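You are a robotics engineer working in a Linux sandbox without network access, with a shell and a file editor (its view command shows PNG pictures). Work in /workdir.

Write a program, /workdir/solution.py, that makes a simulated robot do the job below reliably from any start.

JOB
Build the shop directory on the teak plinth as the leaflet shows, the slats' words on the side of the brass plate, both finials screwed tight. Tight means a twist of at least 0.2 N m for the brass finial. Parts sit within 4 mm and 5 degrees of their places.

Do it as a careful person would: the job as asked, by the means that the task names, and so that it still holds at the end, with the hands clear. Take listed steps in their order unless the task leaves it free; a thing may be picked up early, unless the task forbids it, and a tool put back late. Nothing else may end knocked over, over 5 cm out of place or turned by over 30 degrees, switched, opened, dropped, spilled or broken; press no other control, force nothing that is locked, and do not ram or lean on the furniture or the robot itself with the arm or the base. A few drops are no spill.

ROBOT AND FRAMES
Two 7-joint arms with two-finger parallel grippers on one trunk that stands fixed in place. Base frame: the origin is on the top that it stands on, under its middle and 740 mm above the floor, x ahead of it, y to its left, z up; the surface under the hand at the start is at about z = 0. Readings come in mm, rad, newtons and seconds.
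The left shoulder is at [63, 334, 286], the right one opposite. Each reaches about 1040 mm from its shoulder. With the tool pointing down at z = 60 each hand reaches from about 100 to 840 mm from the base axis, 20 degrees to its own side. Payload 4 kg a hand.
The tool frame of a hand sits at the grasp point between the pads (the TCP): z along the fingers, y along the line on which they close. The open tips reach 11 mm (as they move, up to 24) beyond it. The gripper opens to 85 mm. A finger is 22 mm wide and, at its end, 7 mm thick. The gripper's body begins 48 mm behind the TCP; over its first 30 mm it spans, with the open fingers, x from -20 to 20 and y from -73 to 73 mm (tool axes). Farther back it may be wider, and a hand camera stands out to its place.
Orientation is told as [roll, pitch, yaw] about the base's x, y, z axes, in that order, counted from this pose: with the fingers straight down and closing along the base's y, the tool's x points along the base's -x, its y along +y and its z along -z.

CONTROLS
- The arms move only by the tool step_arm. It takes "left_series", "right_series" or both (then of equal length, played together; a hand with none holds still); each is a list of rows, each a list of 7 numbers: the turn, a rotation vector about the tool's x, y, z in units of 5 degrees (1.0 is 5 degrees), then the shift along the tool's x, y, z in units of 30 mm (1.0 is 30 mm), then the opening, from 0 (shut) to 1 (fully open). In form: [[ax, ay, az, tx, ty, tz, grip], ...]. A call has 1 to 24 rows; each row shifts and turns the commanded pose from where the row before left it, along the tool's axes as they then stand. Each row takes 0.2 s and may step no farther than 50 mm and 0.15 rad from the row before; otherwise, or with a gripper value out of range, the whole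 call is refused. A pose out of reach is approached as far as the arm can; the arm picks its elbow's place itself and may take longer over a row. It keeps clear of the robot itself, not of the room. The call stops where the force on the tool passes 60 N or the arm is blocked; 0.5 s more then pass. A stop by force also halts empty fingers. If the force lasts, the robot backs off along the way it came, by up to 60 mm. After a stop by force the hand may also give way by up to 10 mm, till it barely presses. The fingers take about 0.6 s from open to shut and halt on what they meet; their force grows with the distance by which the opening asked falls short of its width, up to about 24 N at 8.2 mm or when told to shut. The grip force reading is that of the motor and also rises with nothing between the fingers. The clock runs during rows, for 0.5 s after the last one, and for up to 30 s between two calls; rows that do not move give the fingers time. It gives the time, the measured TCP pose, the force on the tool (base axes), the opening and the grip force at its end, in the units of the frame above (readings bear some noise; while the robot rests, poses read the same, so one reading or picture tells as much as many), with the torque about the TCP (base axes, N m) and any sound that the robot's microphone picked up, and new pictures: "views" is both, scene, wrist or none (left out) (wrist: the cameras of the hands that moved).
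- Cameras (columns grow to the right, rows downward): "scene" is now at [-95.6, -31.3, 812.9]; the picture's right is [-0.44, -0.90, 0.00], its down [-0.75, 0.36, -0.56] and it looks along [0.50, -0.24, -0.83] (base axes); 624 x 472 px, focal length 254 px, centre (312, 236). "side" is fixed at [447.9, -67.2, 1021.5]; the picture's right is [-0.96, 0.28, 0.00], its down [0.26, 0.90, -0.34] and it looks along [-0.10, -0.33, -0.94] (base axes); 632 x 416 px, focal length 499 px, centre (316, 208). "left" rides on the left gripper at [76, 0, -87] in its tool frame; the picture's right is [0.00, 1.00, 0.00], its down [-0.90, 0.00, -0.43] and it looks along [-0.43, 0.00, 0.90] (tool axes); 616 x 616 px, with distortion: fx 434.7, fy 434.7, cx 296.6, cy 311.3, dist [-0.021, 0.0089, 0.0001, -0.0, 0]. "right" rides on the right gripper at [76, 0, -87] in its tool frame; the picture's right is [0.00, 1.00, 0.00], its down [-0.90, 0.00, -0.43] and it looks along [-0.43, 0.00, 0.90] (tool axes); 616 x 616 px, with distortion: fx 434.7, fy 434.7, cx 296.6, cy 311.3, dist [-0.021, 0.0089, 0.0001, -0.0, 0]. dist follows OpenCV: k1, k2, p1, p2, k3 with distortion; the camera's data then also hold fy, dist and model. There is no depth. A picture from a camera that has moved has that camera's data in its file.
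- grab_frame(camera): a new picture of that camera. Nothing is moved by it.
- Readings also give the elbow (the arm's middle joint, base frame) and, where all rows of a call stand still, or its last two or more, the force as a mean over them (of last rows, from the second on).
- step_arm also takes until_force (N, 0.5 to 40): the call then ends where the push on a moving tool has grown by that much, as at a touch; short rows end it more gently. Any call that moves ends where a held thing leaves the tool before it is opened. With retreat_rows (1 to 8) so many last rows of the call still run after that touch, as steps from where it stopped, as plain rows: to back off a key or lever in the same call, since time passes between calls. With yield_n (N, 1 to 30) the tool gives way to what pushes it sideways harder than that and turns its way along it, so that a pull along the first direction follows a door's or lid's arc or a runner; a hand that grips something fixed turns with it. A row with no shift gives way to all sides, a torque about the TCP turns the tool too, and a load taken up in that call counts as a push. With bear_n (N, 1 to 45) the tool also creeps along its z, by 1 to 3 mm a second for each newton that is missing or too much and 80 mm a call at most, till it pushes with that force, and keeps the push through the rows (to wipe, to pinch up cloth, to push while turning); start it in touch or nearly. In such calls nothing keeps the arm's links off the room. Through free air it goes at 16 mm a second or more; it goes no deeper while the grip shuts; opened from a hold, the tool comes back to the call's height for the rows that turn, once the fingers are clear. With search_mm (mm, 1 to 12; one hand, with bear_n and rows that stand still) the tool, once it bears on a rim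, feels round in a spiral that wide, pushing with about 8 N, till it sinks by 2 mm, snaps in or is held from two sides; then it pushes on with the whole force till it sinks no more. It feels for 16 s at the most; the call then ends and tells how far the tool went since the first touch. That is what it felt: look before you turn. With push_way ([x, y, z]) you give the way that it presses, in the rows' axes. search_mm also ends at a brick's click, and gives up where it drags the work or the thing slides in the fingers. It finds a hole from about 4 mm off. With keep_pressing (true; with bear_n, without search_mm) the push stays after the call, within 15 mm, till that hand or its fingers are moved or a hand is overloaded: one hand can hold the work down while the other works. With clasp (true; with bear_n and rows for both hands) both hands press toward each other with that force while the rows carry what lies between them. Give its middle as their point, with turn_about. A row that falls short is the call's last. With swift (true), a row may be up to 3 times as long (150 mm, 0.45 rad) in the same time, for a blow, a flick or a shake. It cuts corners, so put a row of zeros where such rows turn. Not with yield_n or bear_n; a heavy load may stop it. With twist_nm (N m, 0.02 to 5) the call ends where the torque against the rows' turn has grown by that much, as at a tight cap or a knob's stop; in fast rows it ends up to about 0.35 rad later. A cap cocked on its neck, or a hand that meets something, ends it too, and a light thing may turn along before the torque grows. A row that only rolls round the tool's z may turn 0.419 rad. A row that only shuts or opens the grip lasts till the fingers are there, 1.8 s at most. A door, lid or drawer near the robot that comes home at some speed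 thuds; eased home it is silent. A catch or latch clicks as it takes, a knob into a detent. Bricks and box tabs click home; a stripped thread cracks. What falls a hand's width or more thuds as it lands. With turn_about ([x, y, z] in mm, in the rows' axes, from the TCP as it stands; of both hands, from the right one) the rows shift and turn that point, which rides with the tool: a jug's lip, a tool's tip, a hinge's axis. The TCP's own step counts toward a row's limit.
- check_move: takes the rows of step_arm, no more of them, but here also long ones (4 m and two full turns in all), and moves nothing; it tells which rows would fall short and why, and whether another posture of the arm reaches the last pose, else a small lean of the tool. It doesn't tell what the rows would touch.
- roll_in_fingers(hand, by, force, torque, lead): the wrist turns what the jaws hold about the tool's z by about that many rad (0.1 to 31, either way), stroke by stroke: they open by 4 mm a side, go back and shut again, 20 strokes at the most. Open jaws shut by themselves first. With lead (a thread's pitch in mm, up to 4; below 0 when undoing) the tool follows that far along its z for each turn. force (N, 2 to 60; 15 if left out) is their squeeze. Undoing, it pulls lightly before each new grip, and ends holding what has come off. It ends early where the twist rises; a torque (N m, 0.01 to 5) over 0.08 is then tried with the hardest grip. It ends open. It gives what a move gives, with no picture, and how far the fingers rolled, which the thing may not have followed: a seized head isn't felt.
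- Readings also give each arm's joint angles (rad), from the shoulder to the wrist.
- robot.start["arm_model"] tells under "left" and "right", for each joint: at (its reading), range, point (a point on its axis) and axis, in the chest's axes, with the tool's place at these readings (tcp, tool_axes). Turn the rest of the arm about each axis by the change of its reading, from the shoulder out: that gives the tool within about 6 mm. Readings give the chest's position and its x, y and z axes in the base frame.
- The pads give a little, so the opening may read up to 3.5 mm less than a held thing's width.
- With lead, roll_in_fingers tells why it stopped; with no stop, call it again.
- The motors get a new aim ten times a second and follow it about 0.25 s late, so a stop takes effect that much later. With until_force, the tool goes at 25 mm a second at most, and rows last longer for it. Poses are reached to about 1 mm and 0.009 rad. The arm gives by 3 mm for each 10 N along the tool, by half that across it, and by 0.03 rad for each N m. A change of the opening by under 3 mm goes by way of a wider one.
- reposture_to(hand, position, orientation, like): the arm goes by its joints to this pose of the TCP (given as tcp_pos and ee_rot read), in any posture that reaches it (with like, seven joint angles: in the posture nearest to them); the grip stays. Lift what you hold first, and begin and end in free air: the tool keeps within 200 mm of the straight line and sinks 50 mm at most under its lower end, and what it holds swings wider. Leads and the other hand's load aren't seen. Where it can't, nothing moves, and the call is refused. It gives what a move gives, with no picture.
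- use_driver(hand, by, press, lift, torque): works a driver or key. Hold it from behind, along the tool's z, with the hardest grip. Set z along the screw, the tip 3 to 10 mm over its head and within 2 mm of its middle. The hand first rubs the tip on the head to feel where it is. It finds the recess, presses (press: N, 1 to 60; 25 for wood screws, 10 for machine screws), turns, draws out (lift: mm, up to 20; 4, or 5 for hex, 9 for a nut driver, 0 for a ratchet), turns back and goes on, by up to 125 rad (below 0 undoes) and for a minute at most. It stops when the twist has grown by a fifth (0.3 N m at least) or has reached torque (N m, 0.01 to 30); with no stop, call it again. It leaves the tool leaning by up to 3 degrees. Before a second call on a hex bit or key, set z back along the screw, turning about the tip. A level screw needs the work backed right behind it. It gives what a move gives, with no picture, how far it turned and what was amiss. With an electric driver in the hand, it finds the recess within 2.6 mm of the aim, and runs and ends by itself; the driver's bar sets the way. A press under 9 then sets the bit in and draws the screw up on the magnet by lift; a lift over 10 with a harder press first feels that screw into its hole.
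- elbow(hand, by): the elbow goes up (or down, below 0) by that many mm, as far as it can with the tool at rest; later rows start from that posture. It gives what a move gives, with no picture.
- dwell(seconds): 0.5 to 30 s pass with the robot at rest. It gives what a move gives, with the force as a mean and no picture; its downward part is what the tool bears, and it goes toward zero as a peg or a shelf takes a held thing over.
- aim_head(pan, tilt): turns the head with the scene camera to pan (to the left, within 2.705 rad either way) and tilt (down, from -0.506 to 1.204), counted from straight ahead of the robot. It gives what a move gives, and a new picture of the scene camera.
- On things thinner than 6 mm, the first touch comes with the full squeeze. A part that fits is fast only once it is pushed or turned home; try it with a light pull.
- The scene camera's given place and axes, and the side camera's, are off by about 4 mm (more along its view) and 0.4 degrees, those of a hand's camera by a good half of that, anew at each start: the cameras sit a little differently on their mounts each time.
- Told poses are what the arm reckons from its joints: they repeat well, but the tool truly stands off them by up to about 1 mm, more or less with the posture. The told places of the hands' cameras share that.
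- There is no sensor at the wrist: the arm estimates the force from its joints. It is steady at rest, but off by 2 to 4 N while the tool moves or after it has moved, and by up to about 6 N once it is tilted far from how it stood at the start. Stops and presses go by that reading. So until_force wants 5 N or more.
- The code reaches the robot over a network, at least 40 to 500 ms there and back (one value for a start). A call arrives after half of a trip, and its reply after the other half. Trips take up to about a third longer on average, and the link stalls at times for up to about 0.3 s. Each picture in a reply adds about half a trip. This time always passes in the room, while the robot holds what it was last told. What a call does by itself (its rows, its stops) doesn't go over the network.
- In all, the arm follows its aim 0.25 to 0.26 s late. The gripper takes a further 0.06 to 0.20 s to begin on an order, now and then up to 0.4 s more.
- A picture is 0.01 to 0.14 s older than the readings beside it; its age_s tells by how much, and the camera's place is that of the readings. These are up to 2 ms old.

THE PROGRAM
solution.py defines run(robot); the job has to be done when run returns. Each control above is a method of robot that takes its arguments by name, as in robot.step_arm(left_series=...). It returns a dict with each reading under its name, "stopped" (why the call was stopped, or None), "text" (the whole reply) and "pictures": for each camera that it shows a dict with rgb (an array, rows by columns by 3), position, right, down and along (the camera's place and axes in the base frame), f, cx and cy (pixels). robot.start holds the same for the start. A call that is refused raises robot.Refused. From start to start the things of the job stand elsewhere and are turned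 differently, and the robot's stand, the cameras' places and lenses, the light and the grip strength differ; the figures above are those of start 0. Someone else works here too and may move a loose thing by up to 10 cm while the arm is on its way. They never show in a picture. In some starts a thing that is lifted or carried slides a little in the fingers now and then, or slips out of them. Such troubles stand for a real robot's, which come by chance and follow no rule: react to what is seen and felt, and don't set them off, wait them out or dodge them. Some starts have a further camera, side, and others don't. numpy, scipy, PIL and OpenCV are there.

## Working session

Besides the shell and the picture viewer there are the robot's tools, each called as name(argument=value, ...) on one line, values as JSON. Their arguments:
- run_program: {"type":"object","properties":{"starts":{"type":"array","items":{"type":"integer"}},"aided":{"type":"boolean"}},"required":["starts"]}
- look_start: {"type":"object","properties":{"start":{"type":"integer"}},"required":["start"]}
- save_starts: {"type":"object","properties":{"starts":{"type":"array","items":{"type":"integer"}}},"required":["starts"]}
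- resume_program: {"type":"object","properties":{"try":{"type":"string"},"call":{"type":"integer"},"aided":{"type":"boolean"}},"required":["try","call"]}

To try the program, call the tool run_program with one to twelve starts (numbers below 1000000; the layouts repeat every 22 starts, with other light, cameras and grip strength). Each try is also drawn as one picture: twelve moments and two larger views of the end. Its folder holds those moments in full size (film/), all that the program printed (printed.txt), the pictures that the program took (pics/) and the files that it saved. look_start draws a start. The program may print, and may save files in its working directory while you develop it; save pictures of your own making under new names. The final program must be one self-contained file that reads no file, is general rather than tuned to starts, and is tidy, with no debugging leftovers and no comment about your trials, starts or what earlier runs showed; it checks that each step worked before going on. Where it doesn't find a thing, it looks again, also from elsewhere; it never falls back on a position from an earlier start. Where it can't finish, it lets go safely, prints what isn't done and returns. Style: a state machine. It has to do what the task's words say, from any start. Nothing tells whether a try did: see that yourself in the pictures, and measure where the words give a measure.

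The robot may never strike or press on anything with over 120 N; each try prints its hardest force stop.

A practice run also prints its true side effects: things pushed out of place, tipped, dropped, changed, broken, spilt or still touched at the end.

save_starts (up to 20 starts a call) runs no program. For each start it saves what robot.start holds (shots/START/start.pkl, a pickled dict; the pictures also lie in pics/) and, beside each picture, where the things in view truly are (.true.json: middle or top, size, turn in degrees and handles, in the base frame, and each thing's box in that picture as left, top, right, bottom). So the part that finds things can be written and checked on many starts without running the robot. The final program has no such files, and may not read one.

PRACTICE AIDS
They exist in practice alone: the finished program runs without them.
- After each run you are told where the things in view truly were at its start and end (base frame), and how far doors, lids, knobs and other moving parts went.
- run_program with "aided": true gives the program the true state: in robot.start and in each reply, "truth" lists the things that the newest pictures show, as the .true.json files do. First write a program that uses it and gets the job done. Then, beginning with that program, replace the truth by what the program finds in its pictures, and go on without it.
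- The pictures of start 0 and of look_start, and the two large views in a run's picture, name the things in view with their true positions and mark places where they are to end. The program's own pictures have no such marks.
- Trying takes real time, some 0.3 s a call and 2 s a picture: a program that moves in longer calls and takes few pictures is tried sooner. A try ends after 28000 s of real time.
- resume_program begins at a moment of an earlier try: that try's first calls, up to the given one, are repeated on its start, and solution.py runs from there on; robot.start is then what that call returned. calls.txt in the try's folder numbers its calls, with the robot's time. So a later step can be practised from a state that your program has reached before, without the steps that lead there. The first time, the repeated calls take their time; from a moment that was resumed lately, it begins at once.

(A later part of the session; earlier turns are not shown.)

```bash
cd /workdir && cat src/a_geom.py src/b_view.py src/c_hand.py
```

```text
import contextlib
import copy
import enum
import functools
import itertools
import math

import cv2
import numpy as np
from scipy.ndimage import maximum_filter1d
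from scipy.spatial.transform import Rotation

# ---------------------------------------------------------------- geometry

UP = np.array([0.0, 0.0, 1.0])
TOOL_DOWN = np.diag([-1.0, 1.0, -1.0])


def vec(*values):
    return np.array(values, float)


def norm(v):
    return float(np.linalg.norm(v))


def unit(v):
    return np.asarray(v, float) / norm(v)


def wrap(angle, period=2 * math.pi):
    return (angle + period / 2) % period - period / 2


def heading(v):
    return math.atan2(v[1], v[0])


def direction(yaw):
    return vec(math.cos(yaw), math.sin(yaw), 0)


def at_height(point, z):
    return vec(point[0], point[1], z)


def angle_between(a, b):
    return math.acos(max(-1.0, min(1.0, float(np.dot(a, b)) / (norm(a) * norm(b)))))


def turn(rotvec):
    return cv2.Rodrigues(np.array(rotvec, float))[0]


def turn_onto(a, b):
    """The smallest turn that lays the direction a along b."""
    axis = np.cross(a, b)
    if norm(axis) < 1e-6:
        axis = np.cross(a, np.roll(a, 1) * [1, 2, 3])
    return turn(unit(axis) * angle_between(a, b))


def rotvec_of(matrix):
    return Rotation.from_matrix(matrix).as_rotvec()


class Pose:
    """A rigid frame: origin p in mm and axes R as columns."""

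    def __init__(self, p=(0, 0, 0), R=None):
        self.p = np.array(p, float)
        self.R = np.eye(3) if R is None else np.array(R, float)

    @staticmethod
    def upright(p, yaw):
        return Pose(p, turn(UP * yaw))

    def __matmul__(self, other):
        if isinstance(other, Pose):
            return Pose(self.p + self.R @ other.p, self.R @ other.R)
        return np.asarray(other, float) @ self.R.T + self.p

    def inverse(self):
        return Pose(-self.R.T @ self.p, self.R.T)

    def shifted(self, by):
        return Pose(self.p + by, self.R)

    def nudged(self, step):
        """Moved by a shift (mm) and a rotation vector, both along its own axes."""
        return self @ Pose(step[:3], turn(step[3:]))

    def turned(self, rotvec, about):
        """Turned by a rotation vector about a point, both in the parent frame."""
        R = turn(rotvec)
        return Pose(about + R @ (self.p - about), R @ self.R)

    def toward(self, other, share):
        return Pose(self.p + share * (other.p - self.p), turn(share * rotvec_of(other.R @ self.R.T)) @ self.R)

    def backed(self, by):
        """Drawn back along its own z."""
        return self.shifted(-by * self.R[:, 2])

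    def angle_to(self, other):
        return math.acos(max(-1.0, min(1.0, (np.sum(self.R * other.R) - 1) / 2)))

    @property
    def top(self):
        """The one of its six axis directions that points most nearly up."""
        axis = np.abs(self.R[2]).argmax()
        return np.eye(3)[axis] * np.sign(self.R[2, axis])

    @property
    def tilt(self):
        return angle_between(self.R @ self.top, UP)

    def levelled(self):
        return Pose(self.p, turn_onto(self.R @ self.top, UP) @ self.R)

    @property
    def yaw(self):
        return heading(self.R[:, 0])

    @property
    def lean(self):
        """For a tool: how far its fingers point from straight down."""
        return angle_between(self.R[:, 2], -UP)


def tool_down(p, side, lean=0.0):
    """A tool pose with the fingers down and the camera toward the heading side.

    A positive lean swings the wrist away from the camera, which then looks more steeply down.
    """
    return Pose(p, turn(UP * (side + math.pi)) @ TOOL_DOWN @ turn([0, lean, 0]))


# ---------------------------------------------------------------- pictures

CAMERA_TILT = math.asin(0.4304)
CAMERA_MOUNT = Pose([76, 0, -87], np.array([
    [0, 1, 0],
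    [-math.cos(CAMERA_TILT), 0, -math.sin(CAMERA_TILT)],
    [-math.sin(CAMERA_TILT), 0, math.cos(CAMERA_TILT)]]).T)

TABLE_HUE = vec(0.31, -0.32)


def above(value, edge, blur=0.03):
    return np.clip((value - edge) / (2 * blur) + 0.5, 0, 1)


def hue_and_level(rgb):
    """The logarithms of red and blue against green, and of green itself."""
    level = np.log(cv2.GaussianBlur(rgb, (0, 0), 0.9) + 4)
    return level[..., [0, 2]] - level[..., 1:2], level[..., 1]


def commonest_hue(hues, guess, reach):
    bins = np.arange(-reach, reach + 0.005, 0.01)
    counts = cv2.GaussianBlur(np.histogram2d(*(hues - guess).T, (bins, bins))[0], (0, 0), 1.5)
    if counts.sum() <= 0.08 * len(hues):
        return guess
    return guess + bins[list(np.unravel_index(counts.argmax(), counts.shape))] + 0.005


def colour_maps(rgb, free, table_hue):
    """How much each pixel looks like each colour, from 0 to 1. The table serves as the grey card."""
    hue, level = hue_and_level(rgb)
    hue = hue - commonest_hue(hue[free > 0], table_hue, 0.04)
    bare = 1 - above(np.linalg.norm(hue, axis=2), 0.06, 0.015)
    light = level - np.median(level[bare * free >= min(0.5, (bare * free).max())])
    red, blue = hue[..., 0] + TABLE_HUE[0], hue[..., 1] + TABLE_HUE[1]
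    grey = 1 - above(np.hypot(red - 0.02, blue), 0.15)
    maps = {
        "bare": bare,
        "grey": grey,
        "white": grey * above(light, 0.1, 0.2),
        "black": grey * (1 - above(light, 0.35, 0.1)),
        "red": above(red, 0.36) * above(blue, -0.2),
        "yellow": above(-blue, 0.45) * (1 - above(red, 0.3)),
        "green": above(-red, 0.1) * (1 - above(blue, 0.0)),
        "blue": above(blue, 0.13) * (1 - above(red, 0.05)),
        "brass": above(-blue - 0.6 * red, 0.38, 0.05) * above(red, 0.05),
        "teak": np.maximum(above(blue, -0.27) * above(-blue, 0.04) * above(red, 0.16) * (1 - above(red, 0.38)),
                           above(red, 0.42) * above(-blue, 0.25) * above(-light, 0.4, 0.1)),
        "pine": above(-hue[..., 0], 0.04, 0.015) * above(hue[..., 0], -0.14) * (1 - above(abs(hue[..., 1]), 0.12)),
        "light": light,
    }
    return {name: np.asarray(image, np.float32) for name, image in maps.items()}


class View:
    """A picture with its camera. A hand camera's view also knows the tool's pose."""

    def __init__(self, picture, mount=None, opening=None, table_hue=TABLE_HUE):
        self.table_hue = table_hue
        self.rgb = np.asarray(picture["rgb"], np.float32)[..., :3]
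        axes = np.array([picture["right"], picture["down"], picture["along"]], float).T
        self.camera = Pose(picture["position"], turn(rotvec_of(axes)))
        self.focal = vec(picture["f"], picture.get("fy", picture["f"]))
        self.centre = vec(picture["cx"], picture["cy"])
        self.dist = np.array(picture.get("dist", np.zeros(5)), float)
        self.tone = cv2.GaussianBlur(np.log(self.rgb + 20), (0, 0), 0.6)
        self.free = np.ones(self.rgb.shape[:2], np.float32)
        if mount is not None:
            self.tool = self.camera @ CAMERA_MOUNT.inverse()
            self.camera = self.tool @ mount
            if opening is not None:
                for corners in finger_hulls(opening):
                    self.hide(self.tool @ corners)

    def maps(self):
        return colour_maps(self.rgb, self.free, self.table_hue)

    def from_tool(self):
        """The same view with the tool's frame in place of the room's."""
        view = copy.copy(self)
        view.camera = self.tool.inverse() @ self.camera
        return view

    def project(self, points):
        local = (np.asarray(points, float) - self.camera.p) @ self.camera.R
        xy = local[..., :2] / np.maximum(local[..., 2:], 1e-3)
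        r2 = np.minimum((xy ** 2).sum(-1, keepdims=True), 4.0)
        return self.centre + self.focal * xy * (1 + self.dist[0] * r2 + self.dist[1] * r2 ** 2)

    def ray(self, pixel):
        bent = (np.asarray(pixel, float) - self.centre) / self.focal
        xy = bent
        for _ in range(3):
            r2 = xy @ xy
            xy = bent / (1 + self.dist[0] * r2 + self.dist[1] * r2 ** 2)
        return unit(self.camera.R @ [xy[0], xy[1], 1])

    def on_level(self, pixel, z):
        ray = self.ray(pixel)
        return self.camera.p + ray * (z - self.camera.p[2]) / ray[2]

    def hide(self, corners):
        """Leaves out of all measurements what a convex body covers."""
        pixels = np.clip(self.project(corners), -5000, 5000).astype(np.int32)
        cv2.fillConvexPoly(self.free, cv2.convexHull(pixels), 0.0)

    def sample(self, image, pixels):
        pixels = np.clip(pixels, -5000, 5000).astype(np.float32)
        grid = pixels.reshape(-1, pixels.shape[-2], 2)
        values = cv2.remap(image, grid[..., 0], grid[..., 1], cv2.INTER_LINEAR)
        return values.reshape(pixels.shape[:-1] + image.shape[2:])

    def read(self, colour, points):
        """A colour map's values at points in the room, and which of these are in sight."""
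        pixels = self.project(points)
        return self.sample(self.maps[colour], pixels), self.sample(self.free, pixels) > 0.99


class Edges:
    """Straight edges of a part, cut into pieces of a few points each."""

    POINTS = 6

    def __init__(self, segments, piece=8.0, dark=0):
        """Each segment is (start, end), followed by the normals of the faces that may show it.

        With dark = 1 the picture is known to get darker along the last normal, with -1 lighter.
        """
        points, along, faces = [], [], []
        for start, end, *normals in segments:
            start, end = np.array(start, float), np.array(end, float)
            count = max(1, round(norm(end - start) / piece))
            share = (np.arange(count * self.POINTS) + 0.5) / (count * self.POINTS)
            points.append((start + share[:, None] * (end - start)).reshape(count, self.POINTS, 3))
            along += [unit(end - start)] * count
            faces += [[normals[0], normals[-1]] if normals else np.zeros((2, 3))] * count
        self.points = np.concatenate(points)
        self.along = np.array(along)
        self.faces = np.array(faces, float)
        self.darker = dark * self.faces[:, 1]

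    def __add__(self, other):
        both = copy.copy(self)
        for name in ("points", "along", "faces", "darker"):
            setattr(both, name, np.concatenate([getattr(self, name), getattr(other, name)]))
        return both

    def facing(self, eye):
        sight = eye - self.points.mean(1)
        sight /= np.linalg.norm(sight, axis=1, keepdims=True)
        return (np.einsum("nkj,nj->nk", self.faces, sight).max(1) > 0.03) | ~self.faces.any((1, 2))


def edge_profiles(view, edges, pose, reach):
    """For each piece in sight: its index, its normal in the picture and the contrast along that."""
    points = pose @ edges.points
    pixels = view.project(points)
    along, darker = (view.project(points.mean(1) + 0.1 * way @ pose.R.T) - view.project(points.mean(1))
                     for way in (edges.along, edges.darker))
    normal = along[:, ::-1] * [1, -1] / (np.linalg.norm(along, axis=1, keepdims=True) + 1e-9)
    shown = (view.sample(view.free, pixels).min(1) > 0.99) & edges.facing(pose.inverse() @ view.camera.p)
    index = np.flatnonzero(shown)
    offsets = np.arange(-2 * round(reach) - 4, 2 * round(reach) + 5) / 2
    if not len(index):
        return index, normal[index], offsets[2:-2], np.zeros((0, len(offsets) - 4))
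    probes = pixels[index, :, None] + normal[index, None, None] * offsets[:, None]
    profile = view.sample(view.tone, probes).mean(1)
    usable = view.sample(view.free, probes).min(1) > 0.99
    step = profile[:, 4:] - profile[:, :-4]
    right_way = np.sign((darker * normal).sum(1))[index, None] * step.sum(2) <= 0
    contrast = np.linalg.norm(step, axis=2) * (usable[:, 4:] & usable[:, :-4] & right_way)
    return index, normal[index], offsets[2:-2], contrast


def edge_score(views, edges, pose, reach=1):
    """How well the pictures bear out the edges at a pose, from 0 to 1."""
    contrast = np.concatenate([edge_profiles(view, edges, pose, reach)[3].max(1, initial=0) for view in views])
    return float(np.tanh(contrast / 0.25).sum() / max(len(contrast), 4))


def fit_edges(views, edges, pose, sigma, reaches=(6, 4, 2, 2), faint=0.04):
    """Pulls a pose onto the edges in the pictures.

    sigma tells how far each of the six freedoms (along the part's axes) may go; 0 locks it.
    Returns the pose and the share of the pieces in sight that lie on an edge.
    """
    sigma = np.array(sigma, float)
    loose = np.flatnonzero(sigma)
    basis = np.eye(6)[:, loose] * sigma[loose]
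    state = np.zeros(len(loose))
    middles = edges.points.mean(1)
    share = 0.0
    for reach in reaches:
        current = pose.nudged(basis @ state)
        slopes, gaps, weights = [], [], []
        for view in views:
            index, normal, offsets, contrast = edge_profiles(view, edges, current, reach)
            if not len(index):
                continue
            inner = contrast[:, 1:-1]
            peaks = (inner >= contrast[:, :-2]) & (inner >= contrast[:, 2:])
            appeal = np.sqrt(inner) * peaks * np.exp(-0.5 * (offsets[1:-1] / reach) ** 2)
            best = appeal.argmax(1) + 1
            before, top, after = (contrast[np.arange(len(index)), best + k] for k in (-1, 0, 1))
            found = (appeal.max(1) > 0) & (top > faint)
            gaps.append(offsets[best] + 0.25 * (after - before) / (2 * top - before - after + 1e-6) * found)
            weights.append(found * np.tanh(top / (4 * faint)))
            here = view.project(current @ middles[index])
            slopes.append(np.stack([
                ((view.project(pose.nudged(basis @ (state + 0.01 * e)) @ middles[index]) - here)
                 * normal).sum(1) / 0.01 for e in np.eye(len(loose))], 1))
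        if not gaps:
            return pose, 0.0
        slopes, gaps, weights = np.concatenate(slopes), np.concatenate(gaps), np.concatenate(weights)
        step = np.zeros(len(loose))
        for scale in np.geomspace(reach, max(0.5, reach / 6), 8):
            trust = weights / (1 + ((gaps - slopes @ step) / scale) ** 2) ** 2 / 0.5 ** 2
            step = np.linalg.solve(slopes.T @ (slopes * trust[:, None]) + np.eye(len(loose)),
                                   slopes.T @ (trust * gaps) - state)
        state += step
        share = float(((np.abs(gaps - slopes @ step) < 1.0) & (weights > 0)).mean())
    return pose.nudged(basis @ state), share


# ---------------------------------------------------------------- the gripper as its camera sees it

FULL_OPENING = 85.2


def box(xs, ys, zs):
    return np.array(list(itertools.product(xs, ys, zs)), float)


def tip_reach(opening):
    """How far the fingertips stand beyond the TCP."""
    return float(np.interp(opening, [0, 22, 45, 65, FULL_OPENING], [24, 23.8, 21.8, 17.8, 10.6]))


def finger_hulls(opening):
    """Convex bodies, in the tool frame, that cover the gripper with a small margin."""
    tip, gap = tip_reach(opening), opening / 2
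    hulls = [box([-22, 22], [-40, 40], [-48, -80])]
    for side in (-1, 1):
        hulls.append(box([-12, 12], [side * (gap - 0.8), side * (gap + 8)], [tip + 0.5, tip - 40]))
        hulls.append(box([-9, 9], [side * (gap + 6), side * (gap + 15)], [tip - 4, tip - 45]))
        hulls.append(np.vstack([box([-20, 20], [side * (gap + 1), side * (gap + 30)], [tip - 38]),
                                box([-20, 20], [side * 3, side * 75], [-75])]))
    return hulls


def pad_edges():
    """The edges of the fully open pads, in the tool frame."""
    segments = []
    for side in (-1, 1):
        face, rubber, back = (side * (FULL_OPENING / 2 + depth) for depth in (0, 1.37, 6.48))
        segments += [((7, face, 10.64), (-7, face, 10.64)),
                     ((-11, face, 4), (-11, face, -19)),
                     ((11, back, 3), (11, back, -25)),
                     ((11, rubber, 6), (11, rubber, -25)),
                     ((8.43, rubber, 10.64), (8.43, back - side * 0.5, 10.64)),
                     ((11, rubber + side * 0.6, -26.9), (11, back - side * 0.5, -26.9))]
    return Edges(segments, 4)


def find_mount(picture):
    """The camera's true place on its hand, from a picture of the open pads, or None."""
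    view, pads = View(picture, CAMERA_MOUNT), pad_edges()
    shifts = itertools.product(np.arange(-7.5, 8, 1.5), np.arange(-6, 6.5, 1.0), np.arange(-10, 11, 2.0))
    guesses = sorted((view.tool.nudged(vec(*shift, 0, 0, 0)) for shift in shifts),
                     key=lambda tool: -edge_score([view], pads, tool, 1.5))
    fits = [fit_edges([view], pads, tool, [3, 3, 3, 0.004, 0.004, 0.004], (5, 3, 2, 2, 2))
            for tool in guesses[:8]]
    tool, share = max(fits, key=lambda fit: fit[1])
    return tool.inverse() @ view.camera if share > 0.85 else None


def find_table_hue(pictures, mount):
    """The hue of the table in front of the trunk, as this camera renders it."""
    spots = box(np.arange(120, 450, 6), np.arange(-480, 0, 6), [0])
    hues = []
    for picture in pictures:
        view = View(picture, mount, FULL_OPENING)
        pixels = view.project(spots)
        hues.append(view.sample(hue_and_level(view.rgb)[0], pixels)[view.sample(view.free, pixels) > 0.99])
    return commonest_hue(np.concatenate(hues), TABLE_HUE, 0.6)


@functools.lru_cache(maxsize=None)
def hand_points(opening):
    """Points on the hand and wrist, in the tool frame, for judging clearances."""
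    tip, gap = tip_reach(opening), opening / 2
    points = []
    for side in (-1, 1):
        points += [box([-9, 0, 9], [side * gap, side * (gap + 7)], [tip]),
                   box([-11, 0, 11], [side * gap, side * (gap + 7)], [tip - 5, tip - 14]),
                   box([-11, 11], [side * gap, side * (gap + 15)], [tip - 24, tip - 36]),
                   box([-20, 0, 20], [side * (gap + 10), side * (gap + 28)], [tip - 48]),
                   box([-20, 0, 20], [side * 12, side * 38, side * max(63, gap + 31)], [-48, -75])]
    points += [box([-51, -35], [-20, 0, 20], [-82, -118]),
               box([62, 80, 98], [-22, 0, 22], [-82, -113]),
               box([87], [-45, 0, 45], [-135, -162])]
    points += [[vec(0, 0, -height) + 46 * direction(k * math.pi / 4) for k in range(8)]
               for height in range(115, 370, 50)]
    return np.vstack(points)
```

```bash
cd /workdir && cat src/d_find.py src/e_parts.py
```

```text
# ---------------------------------------------------------------- finding things by their colour


def level_grid(centre, radius, cell, z):
    steps = np.arange(-round(radius / cell), round(radius / cell) + 1) * cell
    return np.stack(np.meshgrid(centre[0] + steps, centre[1] + steps, [z]), -1)[:, :, 0]


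def plan_view(views, colour, grid):
    """A colour's mean over the views at each point of the grid."""
    total, count = np.zeros((2, *grid.shape[:-1]), np.float32)
    for view in views:
        value, shown = view.read(colour, grid)
        total += value * shown
        count += shown
    return total / np.maximum(count, 1)


def find_patches(views, colour, length, width, z, centre, radius, allowed, count=3):
    """The places and headings on a level where a rectangle of that colour stands out best."""
    cell, border = (5.0, 15.0) if width > 50 else (2.5, 10.0)
    grid = level_grid(centre, radius + length / 2 + border, cell, z)
    image = plan_view(views, colour, grid)
    size, middle = image.shape, (len(image) - 1) / 2
    along, across, strip = (2 * round(side / cell / 2 - 0.4) + 1 for side in (length, width, border))
    best, headings = np.full(size, -1, np.float32), np.zeros(size)
    for yaw in np.arange(0, math.pi, min(0.5, 1.1 * min(width, 25) / length)) if length > width else (0, 0.5, 1):
        spin = cv2.getRotationMatrix2D((middle, middle), math.degrees(yaw), 1)
        level = cv2.warpAffine(image, spin, size)
        sides, ends = cv2.blur(level, (along, strip)), cv2.blur(level, (strip, across))
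        score = cv2.blur(level, (along, across)) - 0.4 * sum(
            np.roll(sides, s * ((across + strip) // 2 + 2), 0) + np.roll(ends, s * ((along + strip) // 2 + 2), 1)
            for s in (-1, 1))
        score = cv2.warpAffine(score, spin, size, flags=cv2.WARP_INVERSE_MAP)
        headings[score > best] = yaw
        best = np.maximum(best, score)
    best[~allowed(grid) | (np.linalg.norm((grid - centre)[..., :2], axis=2) > radius)] = -1
    patches = []
    for _ in range(count):
        row, column = np.unravel_index(best.argmax(), size)
        if best[row, column] > 0.12:
            patches.append((grid[row, column], headings[row, column]))
        cv2.circle(best, (int(column), int(row)), round(max(0.2 * length, 20) / cell), -1, -1)
    return patches


def cover(view, thing, pose, rim_width=0):
    """The pixels that a thing would cover, as masks of those sure and those allowed to show its colour.

    With rim_width the second mask is a rim around the thing. Also returns the masks' window in the picture.
    """
    sure, whole = ([np.clip(view.project(points), -2000, 2000) for points in bodies]
                   for bodies in (thing.lit(pose), thing.bodies(pose)))
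    pixels = np.vstack(whole)
    low = np.clip(pixels.min(0) - 2 * rim_width - 1, 0, view.free.shape[::-1]).astype(int)
    high = np.clip(pixels.max(0) + 2 * rim_width + 2, 0, view.free.shape[::-1]).astype(int)
    window = np.s_[low[1]:high[1], low[0]:high[0]]
    masks = np.zeros((2, *view.free[window].shape), np.uint8)
    if masks.size:
        for mask, outlines in zip(masks, (sure, whole)):
            for outline in outlines:
                cv2.fillConvexPoly(mask, cv2.convexHull(np.round((outline - low) * 16).astype(np.int32)), 1, shift=4)
        if rim_width:
            inner = cv2.dilate(masks[1], np.ones((3, 3), np.uint8), iterations=rim_width)
            masks[1] = cv2.dilate(inner, np.ones((3, 3), np.uint8), iterations=rim_width) - inner
    return masks * view.free[window], window


def evidence(views, thing, pose):
    """Pixels of the right colour that the thing would cover, less those that should have it and do not."""
    total = 0.0
    for view in views:
        (sure, allowed), window = cover(view, thing, pose)
        colour = view.maps[thing.colour][window]
        total += float((sure * (0.7 * colour - 0.4) + 0.3 * allowed * colour).sum())
    return total


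def likeness(views, thing, pose):
    """The share of the thing that shows its colour, less the share of its surroundings that does."""
    coloured, area = np.zeros(2), np.full(2, 30.0)
    for view in views:
        masks, window = cover(view, thing, pose, 4)
        coloured += (masks * view.maps[thing.colour][window]).sum((1, 2))
        area += masks.sum((1, 2))
    return float(coloured / area @ [1, -1])


def climb(merit, pose, moves, rounds=7):
    """Shifts and turns a pose, by shrinking moves in the room's axes, to where its merit is highest."""
    best, chance = merit(pose), np.random.default_rng(0)
    for scale in np.geomspace(1, 0.06, rounds):
        mixed = np.linalg.qr(chance.normal(size=(len(moves),) * 2))[0] @ moves
        for move in np.vstack([moves, mixed]) * scale:
            for sign in (1, -1):
                start = best
                for _ in range(6):
                    trial = pose.turned(sign * move[3:], pose.p).shifted(sign * move[:3])
                    score = merit(trial)
                    if score <= best:
                        break
                    pose, best = trial, score
                if best > start:
                    break
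    return pose


def candidates(views, thing, centre, radius, room, rests=None):
    """The poses in which the thing might be resting, the likeliest first."""
    relief, found = room.relief(without=[thing]), []
    for attitude, floor in rests or thing.rests:
        length, width, lift = thing.patch(attitude)
        z = floor + thing.half_height(attitude) + lift
        allowed = lambda grid: room.could_rest(relief, grid, floor)
        for place, yaw in find_patches(views, thing.colour, length, width, z, centre, radius, allowed):
            pose = thing.resting(place, yaw, attitude, floor)
            pose = climb(functools.partial(evidence, views, thing), pose, thing.moves(pose), 3)
            if not room.taken(thing, pose):
                found.append((likeness(views, thing, pose), pose))
    return [pose for score, pose in sorted(found, key=lambda entry: -entry[0]) if score > 0.12]


# ---------------------------------------------------------------- the parts
# A part's frame has its origin in the middle of its body, with z up and x along its length when it is in place.
# The brass plate and the words face -y. A post's groove faces +x.

SLAT_ORDER = ("blue", "yellow", "green", "white", "red", "black")
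PLINTH_SIZE = vec(250, 110, 39)
POST_SIZE = vec(22, 22, 188)
SLAT_SIZE = vec(150, 6, 26)
RAIL_SIZE = vec(200, 28, 14)
FINIAL_SIZE = vec(26.8, 26.8, 24)
RACK_SIZE = vec(250, 110, 17)
HOLDER_SIZE = vec(150, 70, 32)
SOCKET_X, SOCKET_WIDTH, SOCKET_DEPTH = 79.0, 22.7, 30.6
GROOVE_FLOOR, GROOVE_MOUTH = 3.6, 10.0
STUD_X, STUD_LENGTH, TENON = -3.0, 23.0, 30.0
HOLE_X, HOLE_RADIUS = 82.0, 3.6
DECK = PLINTH_SIZE[2] / 2
FRAME_TOP = DECK + POST_SIZE[2] - SOCKET_DEPTH

UPRIGHT = np.eye(3)
ON_FACE = turn([-math.pi / 2, 0, 0])
ON_END = turn([0, math.pi / 2, 0])
UPSIDE_DOWN = turn([math.pi, 0, 0])
HALF_TURN = turn([0, 0, math.pi])
QUARTER_TURNS = [turn(UP * k * math.pi / 2) for k in range(4)]


def corners(size):
    return box(*[(-side / 2, side / 2) for side in size])


def rim(size, z, x=0.0, trim=0.0, face=UP):
    """The four edges of a level rectangle, shortened by trim at the corners."""
    a, b = size[0] / 2, size[1] / 2
    return ([((x - a + trim, s * b, z), (x + a - trim, s * b, z), face, (0, s, 0)) for s in (-1, 1)]
            + [((x + s * a, trim - b, z), (x + s * a, b - trim, z), face, (s, 0, 0)) for s in (-1, 1)])


def face_rim(size, normal, trim=0.0):
    """The four edges of one face of a box."""
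    R = np.round(turn_onto(UP, normal))
    turned = np.abs(R.T) @ size
    return [[R @ np.array(item, float) for item in edge] for edge in rim(turned, turned[2] / 2, trim=trim)]


def uprights(size):
    return [(corner, corner * [1, 1, -1], np.sign(corner) * [1, 0, 0], np.sign(corner) * [0, 1, 0])
            for corner in corners(size)[::2]]


def circle(radius, z, x=0.0, count=12):
    return np.array([vec(x, 0, z) + radius * direction(2 * math.pi * k / count) for k in range(count)])


def ring(radius, z, x=0.0, face=UP, count=12):
    points = circle(radius, z, x, count)
    return [(a, b, face, unit((a + b) / 2 - vec(x, 0, z))) for a, b in zip(points, np.roll(points, 1, 0))]


def post_top():
    half, mouth = POST_SIZE[0] / 2, GROOVE_MOUTH / 2
    outline = [(half, -mouth), (half, -half), (-half, -half), (-half, half), (half, half), (half, mouth),
               (GROOVE_FLOOR, mouth), (GROOVE_FLOOR, -mouth), (half, -mouth)]
    return [((*a, POST_SIZE[2] / 2), (*b, POST_SIZE[2] / 2), UP) for a, b in zip(outline, outline[1:])]


SOCKET_EDGES = Edges([edge for x in (-SOCKET_X, SOCKET_X) for edge in rim([SOCKET_WIDTH] * 2, DECK, x, trim=1)],
                     4, dark=-1)
PLINTH_OUTLINE = Edges(rim(PLINTH_SIZE, DECK, trim=7), 12)
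POST_TOP_EDGES = Edges(post_top(), 3)
POST_FOOT_EDGES = Edges([edge for z in (0, TENON) for edge in rim(POST_SIZE, z - POST_SIZE[2] / 2, trim=1, face=-UP)], 3)
HOLE_EDGES = Edges([edge for x in (-HOLE_X, HOLE_X) for edge in ring(HOLE_RADIUS, RAIL_SIZE[2] / 2, x)])


def steady_score(views, edges, pose, reach=1):
    """How well most of the views bear out the edges."""
    return float(np.median([edge_score([view], edges, pose, reach) for view in views]))


def mean_colour(views, colour, points):
    values, shown = np.concatenate([view.read(colour, points) for view in views], 1)
    return float((values * shown).sum() / max(shown.sum(), 1))


class Thing:
    """A box-like thing on the table: what it looks like, and where it is believed to be."""

    rests = [(UPRIGHT, 0)]
    twins = [UPRIGHT, HALF_TURN]
    glossy = False
    sure = 0.68

    def __init__(self, name, size, colour):
        """rests lists the ways it can lie, as attitude and floor; twins the turns that leave its looks alike."""
        self.name, self.size, self.colour = name, size, colour
        self.bulk = box(*[np.linspace(-side / 2, side / 2, 2 + int(side / 12)) for side in size])
        self.pose = None

    def contains(self, point):
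        return bool(np.all(np.abs(self.pose.inverse() @ point) < self.size / 2 + 3))

    def half_height(self, R):
        return float(-(self.bulk @ R[2]).min())

    def resting(self, place, yaw, attitude, floor=0.0):
        return Pose(at_height(place, floor + self.half_height(attitude)), turn(UP * yaw) @ attitude)

    def bodies(self, pose):
        """The convex bodies that it is made of, as their corners in the room."""
        return [pose @ corners(self.size)]

    def lit(self, pose):
        """The bodies or faces that are sure to show its colour. The sides of a glossy thing mirror the table."""
        if not self.glossy:
            return self.bodies(pose)
        points = corners(self.size)
        return [pose @ points[points[:, axis] * pose.R[2, axis] > 0] for axis in np.flatnonzero(abs(pose.R[2]) > 0.55)]

    def patch(self, attitude):
        """Length and width of the coloured patch that it makes from above, and its height over the middle."""
        length, width, _ = np.abs(attitude) @ self.size
        return length, max(width, 7), self.half_height(attitude) * (1 if self.glossy else 0.5)

    def focus(self, pose):
        """The point to look at."""
        return np.vstack(self.lit(pose)).mean(0)

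    def viewing(self, pose, bearing):
        """The side, slant and distance of two views that tell its pose."""
        extent = np.ptp(self.lit(pose)[0], axis=0).max()
        middle, apart = (heading(pose.R[:, self.size.argmax()]), math.pi / 2) if extent > 60 else (bearing, 0.95)
        return [(middle + sign * apart, 0.45, 140 + 0.7 * extent) for sign in (-1, 1)]

    def edges(self, pose):
        return Edges(face_rim(self.size, pose.top, trim=0.1 * self.size.min()), 7)

    def freedoms(self, pose, lift=0.0, lean=0.0):
        """How far to shift and turn it about its own axes for like effect; lift and lean weigh the unlevel ones."""
        vertical = pose.top != 0
        levers = np.maximum(np.roll(self.size, 1), np.roll(self.size, 2))
        return np.r_[np.where(vertical, lift, 1.0), np.where(vertical, 1.0, lean) * 2 / levers]

    def moves(self, pose, lift=0.0, lean=0.0):
        steps = 4 * self.freedoms(pose, lift, lean)
        return (np.kron(np.eye(2), pose.R.T) * steps[:, None])[steps > 0]

    def merit(self, views, pose):
        """How well the pictures bear out its edges and colour at a pose, from 0 to 1. Above sure it is taken as seen."""
        if pose.p[2] < self.half_height(pose.R) - 3:
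            return 0.0
        return 0.7 * edge_score(views, self.edges(pose), pose) + 0.3 * likeness(views, self, pose)

    def by_colour(self, views, pose, lift=0.0, lean=0.0):
        return climb(functools.partial(evidence, views, self), pose, self.moves(pose, lift, lean))

    def fits(self, views, guess):
        """Poses near a guess that the pictures suggest, the plainest first."""
        level = guess.levelled()
        yield self.polish(views, level)
        yield self.grounded(views, self.polish(views, level, 1))
        yield self.polish(views, self.by_colour(views, level))
        level = self.by_colour(views, level, 1)
        yield self.grounded(views, self.polish(views, level, 1))
        for start in (guess, level):
            yield self.polish(views, self.by_colour(views, start, 1, 1), 1, 1)

    def refine(self, views, guess):
        """The merit and the pose of the best fit near a guess."""
        best = -1.0, guess
        for pose in self.fits(views, guess):
            if self.merit(views, pose) > best[0] + 0.03:
                best = self.merit(views, pose), pose
            if best[0] > 0.87:
                break
        return best

    def grounded(self, views, pose):
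        """Set down on the table, or on another known floor, if it is nearly there."""
        underside = max(0.0, pose.p[2] - self.half_height(pose.R))
        floor = min([0] + [floor for _, floor in self.rests], key=lambda floor: abs(floor - underside))
        if abs(floor - underside) > 3.5:
            return pose
        return self.polish(views, Pose(at_height(pose.p, floor + self.half_height(pose.R)), pose.R))

    def polish(self, views, pose, lift=0.0, lean=0.0):
        """A pose that is nearly right, drawn onto the edges in the pictures."""
        return fit_edges(views, self.edges(pose), pose, 2 * self.freedoms(pose, lift, lean), (8, 5, 3, 2, 2))[0]

    def adopt(self, pose, hint=None):
        """Believes in that one of the poses which look alike that is nearest to the last."""
        hint = hint or self.pose or pose
        self.pose = min((Pose(pose.p, pose.R @ twin) for twin in self.twins), key=hint.angle_to)


class Plinth(Thing):
    sure = 0.45

    def __init__(self):
        super().__init__("plinth", PLINTH_SIZE, "teak")

    def edges(self, pose):
        return PLINTH_OUTLINE + SOCKET_EDGES

    def fits(self, views, guess):
        yield self.polish(views, guess)
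        yield self.polish(views, self.by_colour(views, guess))

    def viewing(self, pose, bearing):
        return [(pose.yaw + side, 0.5, 330) for side in (-math.pi / 2, math.pi / 2)]

    def plate_share(self, views, side):
        """How much brass the middle of a long side shows, beyond what its ends do."""
        views = [view for view in views if side * (self.pose.inverse() @ view.camera.p)[1] > PLINTH_SIZE[1] / 2 + 20]
        if not views:
            return 0.0
        middle, ends = (self.pose @ box(xs, [side * PLINTH_SIZE[1] / 2], range(-6, 7, 2))
                        for xs in (range(-48, 49, 2), [*range(-110, -70, 2), *range(70, 110, 2)]))
        return max(mean_colour(views, colour, middle) - mean_colour(views, colour, ends)
                   for colour in ("brass", "yellow"))


class Part(Thing):
    """A thing to be fitted: its home in the plinth's frame, and the grasps in its own frame that fit it."""

    halfway_ups = []
    play = vec(3.5, 3.5, 3.5)

    def __init__(self, name, size, colour, home):
        super().__init__(name, size, colour)
        self.home = home
        self.handled = self.fitted = False

    def homes(self):
        return [self.home]

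    def sits(self, pose):
        """Whether a pose in the plinth's frame is its home, as far as pictures can tell."""
        return any(np.all(abs(pose.p - home.p) < self.play) and pose.angle_to(home) < 0.07 for home in self.homes())

    def guises(self, pose):
        """Poses that are as good as this one."""
        return [pose]

    def grasp_cost(self, rank):
        return 0.0

    def width(self, grasp):
        return float(self.size[np.abs(grasp.R[:, 1]).argmax()])

    def in_hand(self, views, held):
        """Its pose in the tool's frame, after it may have slid and swung between the pads, and how well that fits."""
        pose, share = self.fit_in_hand(views, held, (10, 6, 3, 2, 2))
        if share > 0.8:
            return pose, share
        slips = itertools.product(np.arange(-3, 15, 1.5), np.arange(-0.6, 0.6, 0.02))
        trials = [held.turned([0, swing, 0], UP * 17).shifted(UP * slide) for slide, swing in slips]
        trials.sort(key=lambda trial: 0.3 * held.angle_to(trial) - steady_score(views, self.held_edges, trial, 2))
        fits = [self.fit_in_hand(views, trial, (4, 3, 2, 2)) for trial in trials[:6]]
        return max([(pose, share)] + fits, key=lambda fit: fit[1] - 0.3 * held.angle_to(fit[0]))

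    def fit_in_hand(self, views, held, reaches):
        across = np.abs(held.R[1]) > 0.9
        sigma = np.r_[np.where(across, 0.3, 2.0), np.where(across, 0.03, 0.004)]
        return fit_edges(views, self.held_edges, held, sigma, reaches)


class Post(Part):
    sure = 0.73
    glossy = True
    rests = [(UPRIGHT, 6), (ON_END, 0), (ON_END, 30)]
    twins = [UPRIGHT]
    grasps = [tool_down((0, 0, 80), side * math.pi / 2, lean)
              for sides in ((-1, 1), (0, 2)) for lean in (0, 0.13, 0.26) for side in sides]
    held_edges = POST_TOP_EDGES + Edges(uprights(POST_SIZE), 12) + POST_FOOT_EDGES

    def __init__(self, name, side):
        home = Pose((side * SOCKET_X, 0, FRAME_TOP - POST_SIZE[2] / 2), HALF_TURN if side > 0 else UPRIGHT)
        super().__init__(name, POST_SIZE, "white", home)
        self.bulk = np.vstack([self.bulk, circle(3, POST_SIZE[2] / 2 + STUD_LENGTH, STUD_X, 4)])

    def grasp_cost(self, rank):
        return rank // 2

    def half_height(self, R):
        return float(np.abs(R[2]) @ self.size) / 2

    def edges(self, pose):
        return POST_TOP_EDGES if pose.top[2] else super().edges(pose)

    def fits(self, views, guess):
        if not guess.top[2]:
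            for pose in super().fits(views, guess):
                yield max((pose @ Pose(R=flip) for flip in (UPRIGHT, UPSIDE_DOWN)),
                          key=functools.partial(self.stud_shows, views))
            return
        for start in (guess, self.by_colour(views, guess), self.by_colour(views, guess, 1)):
            spins = (self.polish(views, start @ Pose.upright((0, 0, 0), k * math.pi / 6), 1) for k in range(12))
            yield max(spins, key=functools.partial(self.groove_shows, views))

    def in_hand(self, views, held):
        """Its head tells how far it slid. Its foot is the edge that stays while the background changes."""
        slides = [held.shifted(slide * held.R[:, 2]) for slide in np.arange(-22, 22, 0.5)]
        held = max(slides, key=lambda pose: edge_score(views[:1], POST_TOP_EDGES, pose))
        swings = [held.turned([0, swing, 0], held @ (UP * 88)) for swing in np.arange(-0.1, 0.1, 0.002)]
        held = max(swings, key=lambda pose: steady_score(views, POST_FOOT_EDGES, pose))
        return self.fit_in_hand(views, held, (2, 2, 2))

    def stud_shows(self, views, pose):
        stud = pose @ box(range(-5, 6), range(-5, 6), POST_SIZE[2] / 2 + np.arange(8, 20, 2))
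        return mean_colour(views, "grey", stud) - mean_colour(views, "bare", stud)

    def groove_shows(self, views, pose):
        notch = pose @ box(np.arange(5.5, 10), np.arange(-3, 4), [POST_SIZE[2] / 2])
        return edge_score(views, POST_TOP_EDGES, pose) - 0.3 * mean_colour(views, "white", notch)


class Slat(Part):
    glossy = True
    play = vec(9, 3, 3.5)
    rests = [(UPRIGHT, 8), (UPRIGHT, 39), (ON_FACE, 0), (ON_FACE, 34)]
    twins = [UPRIGHT, HALF_TURN, UPSIDE_DOWN, HALF_TURN @ UPSIDE_DOWN]
    grasps = [tool_down((36, 0, 23), 0), tool_down((-36, 0, 23), math.pi)]
    halfway_ups = [turn([-0.42, 0, 0]) @ -UP]
    held_edges = Edges(face_rim(SLAT_SIZE, UP), 3) + Edges(uprights(SLAT_SIZE), 4) + Edges(
        [((x, -3, -13), (x, 3, -13), (x / 75, 0, 0)) for x in (-75, 75)], 3)

    def __init__(self, colour):
        home = Pose((0, 0, DECK + SLAT_SIZE[2] * (SLAT_ORDER.index(colour) + 0.5)))
        super().__init__(colour + " slat", SLAT_SIZE, colour, home)
        self.sure = 0.68 if colour in ("white", "black") else 0.55
        self.read = False

    def viewing(self, pose, bearing):
        if not pose.top[2]:
            return super().viewing(pose, bearing)
        return [(heading(pose.R[:, 1] if self.in_rack(pose) else -pose.R[:, 1]), 0.8, 230), (bearing, 0.2, 220)]

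    @staticmethod
    def in_rack(pose):
        return pose.top[2] > 0 and 17 < pose.p[2] < 25

    @staticmethod
    def legible(sight, normal):
        """Whether a face with this normal is seen large enough along a line of sight."""
        return sight @ normal / norm(sight) ** 2 > 0.0018

    def strokes(self, view, pose):
        """The steps in tone along the left and the right end of the face toward -y, or None for a poor view."""
        x, z = np.meshgrid(np.arange(-62, 62.1, 0.25), np.arange(-2.5 if self.in_rack(pose) else -5, 5.1, 0.25))
        pixels = view.project(pose @ np.stack([x, np.full_like(x, -SLAT_SIZE[1] / 2), z], -1))
        if not self.legible(view.camera.p - pose.p, -pose.R[:, 1]) or view.sample(view.free, pixels).mean() < 0.99:
            return None
        tone = cv2.GaussianBlur(view.sample(view.tone, pixels).mean(2), (0, 0), 1.6)
        steps = tone[:, 4:] - tone[:, :-4]
        return np.array([steps[:, :192], steps[:, -192:]])

    def read_words(self, views):
        """Turns the believed pose so that the words are on its front, the straight-stemmed capitals at the left."""
        for view, flip in itertools.product(views, (UPRIGHT, HALF_TURN)):
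            pose = self.pose @ Pose(R=flip)
            steps = self.strokes(view, pose)
            if steps is not None:
                self.read = np.percentile(abs(steps), 92) > 0.09
                left, right = (steps.mean(1) ** 2).mean(1) / (steps ** 2).mean((1, 2))
                upright = UPRIGHT if left > right else HALF_TURN @ UPSIDE_DOWN
                self.pose = pose @ Pose(R=upright if self.read else HALF_TURN)
                if self.read:
                    return


class Rail(Part):
    sure = 0.6
    rests = [(UPRIGHT, 0), (ON_FACE, 0), (UPRIGHT, 39)]
    twins = [UPRIGHT]
    grasps = [tool_down((0, 0, 19), side) for side in (0, math.pi)]
    halfway_ups = [vec(0, y, z) for y in (-0.79, 0.79) for z in (-0.61, 0.61)]
    held_edges = Edges(face_rim(RAIL_SIZE, UP, trim=4), 8) + HOLE_EDGES

    def __init__(self):
        super().__init__("top rail", RAIL_SIZE, "teak", Pose((0, 0, FRAME_TOP + RAIL_SIZE[2] / 2)))

    def homes(self):
        return [self.home, Pose(self.home.p, HALF_TURN)]

    def edges(self, pose):
        return self.held_edges if pose.top[2] > 0 else super().edges(pose)

    def in_hand(self, views, held):
        """Only its holes tell how far along it the fingers are."""
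        held = super().in_hand(views, held)[0]
        slides = [held.shifted(slide * held.R[:, 0]) for slide in np.arange(-10, 10.1, 0.25)]
        return self.fit_in_hand(views, max(slides, key=lambda pose: edge_score(views, HOLE_EDGES, pose)), (2, 2, 2))

    def adopt(self, pose, hint=None):
        self.pose = Pose(pose.p, pose.R @ UPSIDE_DOWN) if pose.R[2, 2] < 0 else pose


class Finial(Part):
    HEAD = np.vstack([circle(13.4, -5.5), circle(13.4, 7), circle(7, 10.8), [[0, 0, 12]]])
    NECK = np.vstack([circle(8, -12), circle(8, -5.5)])
    NECK_EDGES = Edges(ring(8, -12, face=-UP, count=16) + [edge[:3] for edge in ring(3.5, -12, face=-UP)])
    SPINS = [turn(UP * k * math.pi / 6) for k in range(12)]

    sure = 0.62
    rests = [(UPRIGHT, 0), (UPRIGHT, 39)]
    twins = [UPRIGHT]
    grasps = [tool_down((0, 0, 14.5), k * math.pi / 6) for k in range(12)]
    halfway_ups = [sign * axis for axis in np.eye(3)[:2] for sign in (-1, 1)]
    held_edges = Edges(ring(13.3, 7, count=24) + ring(13.3, -5.5, face=-UP, count=24))

    def __init__(self, name, side):
        home = Pose((side * HOLE_X, 0, FRAME_TOP + RAIL_SIZE[2] + FINIAL_SIZE[2] / 2))
        super().__init__(name, FINIAL_SIZE, "brass", home)
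        self.bulk = np.vstack([self.HEAD, self.NECK])
        self.tight = False

    def sits(self, pose):
        return self.tight and norm(pose.p - self.home.p) < 4

    def homes(self):
        return [Pose(self.home.p, spin) for spin in self.SPINS]

    def guises(self, pose):
        return [Pose(pose.p, pose.R @ spin) for spin in self.SPINS[:3]] if pose.top[2] else [pose]

    def bodies(self, pose):
        return [pose @ self.HEAD, pose @ self.NECK]

    def patch(self, attitude):
        return 22, 22, 0

    def merit(self, views, pose):
        return 0.3 * edge_score(views, self.held_edges, pose) + 0.7 * likeness(views, self, pose)

    def polish(self, views, pose, lift=0.0, lean=0.0):
        return self.by_colour(views, pose, lift, lean)

    def fits(self, views, guess):
        """Its outline tells whether it lies on its side, and the bore in its neck whether it is upside down."""
        middle = self.by_colour(views, Pose(guess.p), 1).p
        attitudes = [UPRIGHT] + [spin @ ON_END for spin in self.SPINS[::2] if self.handled]
        pose = max((self.by_colour(views, Pose(middle, attitude), 1) for attitude in attitudes),
                   key=functools.partial(evidence, views, self))
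        if pose.top[2] and self.handled:
            flipped = fit_edges(views, self.held_edges + self.NECK_EDGES, Pose(pose.p, UPSIDE_DOWN), (1, 1, 1, 0, 0, 0))[0]
            pose = flipped if edge_score(views, self.NECK_EDGES, flipped) > 0.68 else pose
        yield self.grounded(views, pose)

    def in_hand(self, views, held):
        slides = [held.shifted(vec(x, 0, z)) for x in np.arange(-2, 2.5) for z in np.arange(-2, 10)]
        best = max(slides, key=lambda pose: edge_score(views, self.held_edges, pose) - 0.02 * abs(pose.p - held.p)[0])
        return self.fit_in_hand(views, best, (4, 3, 2, 2))
```

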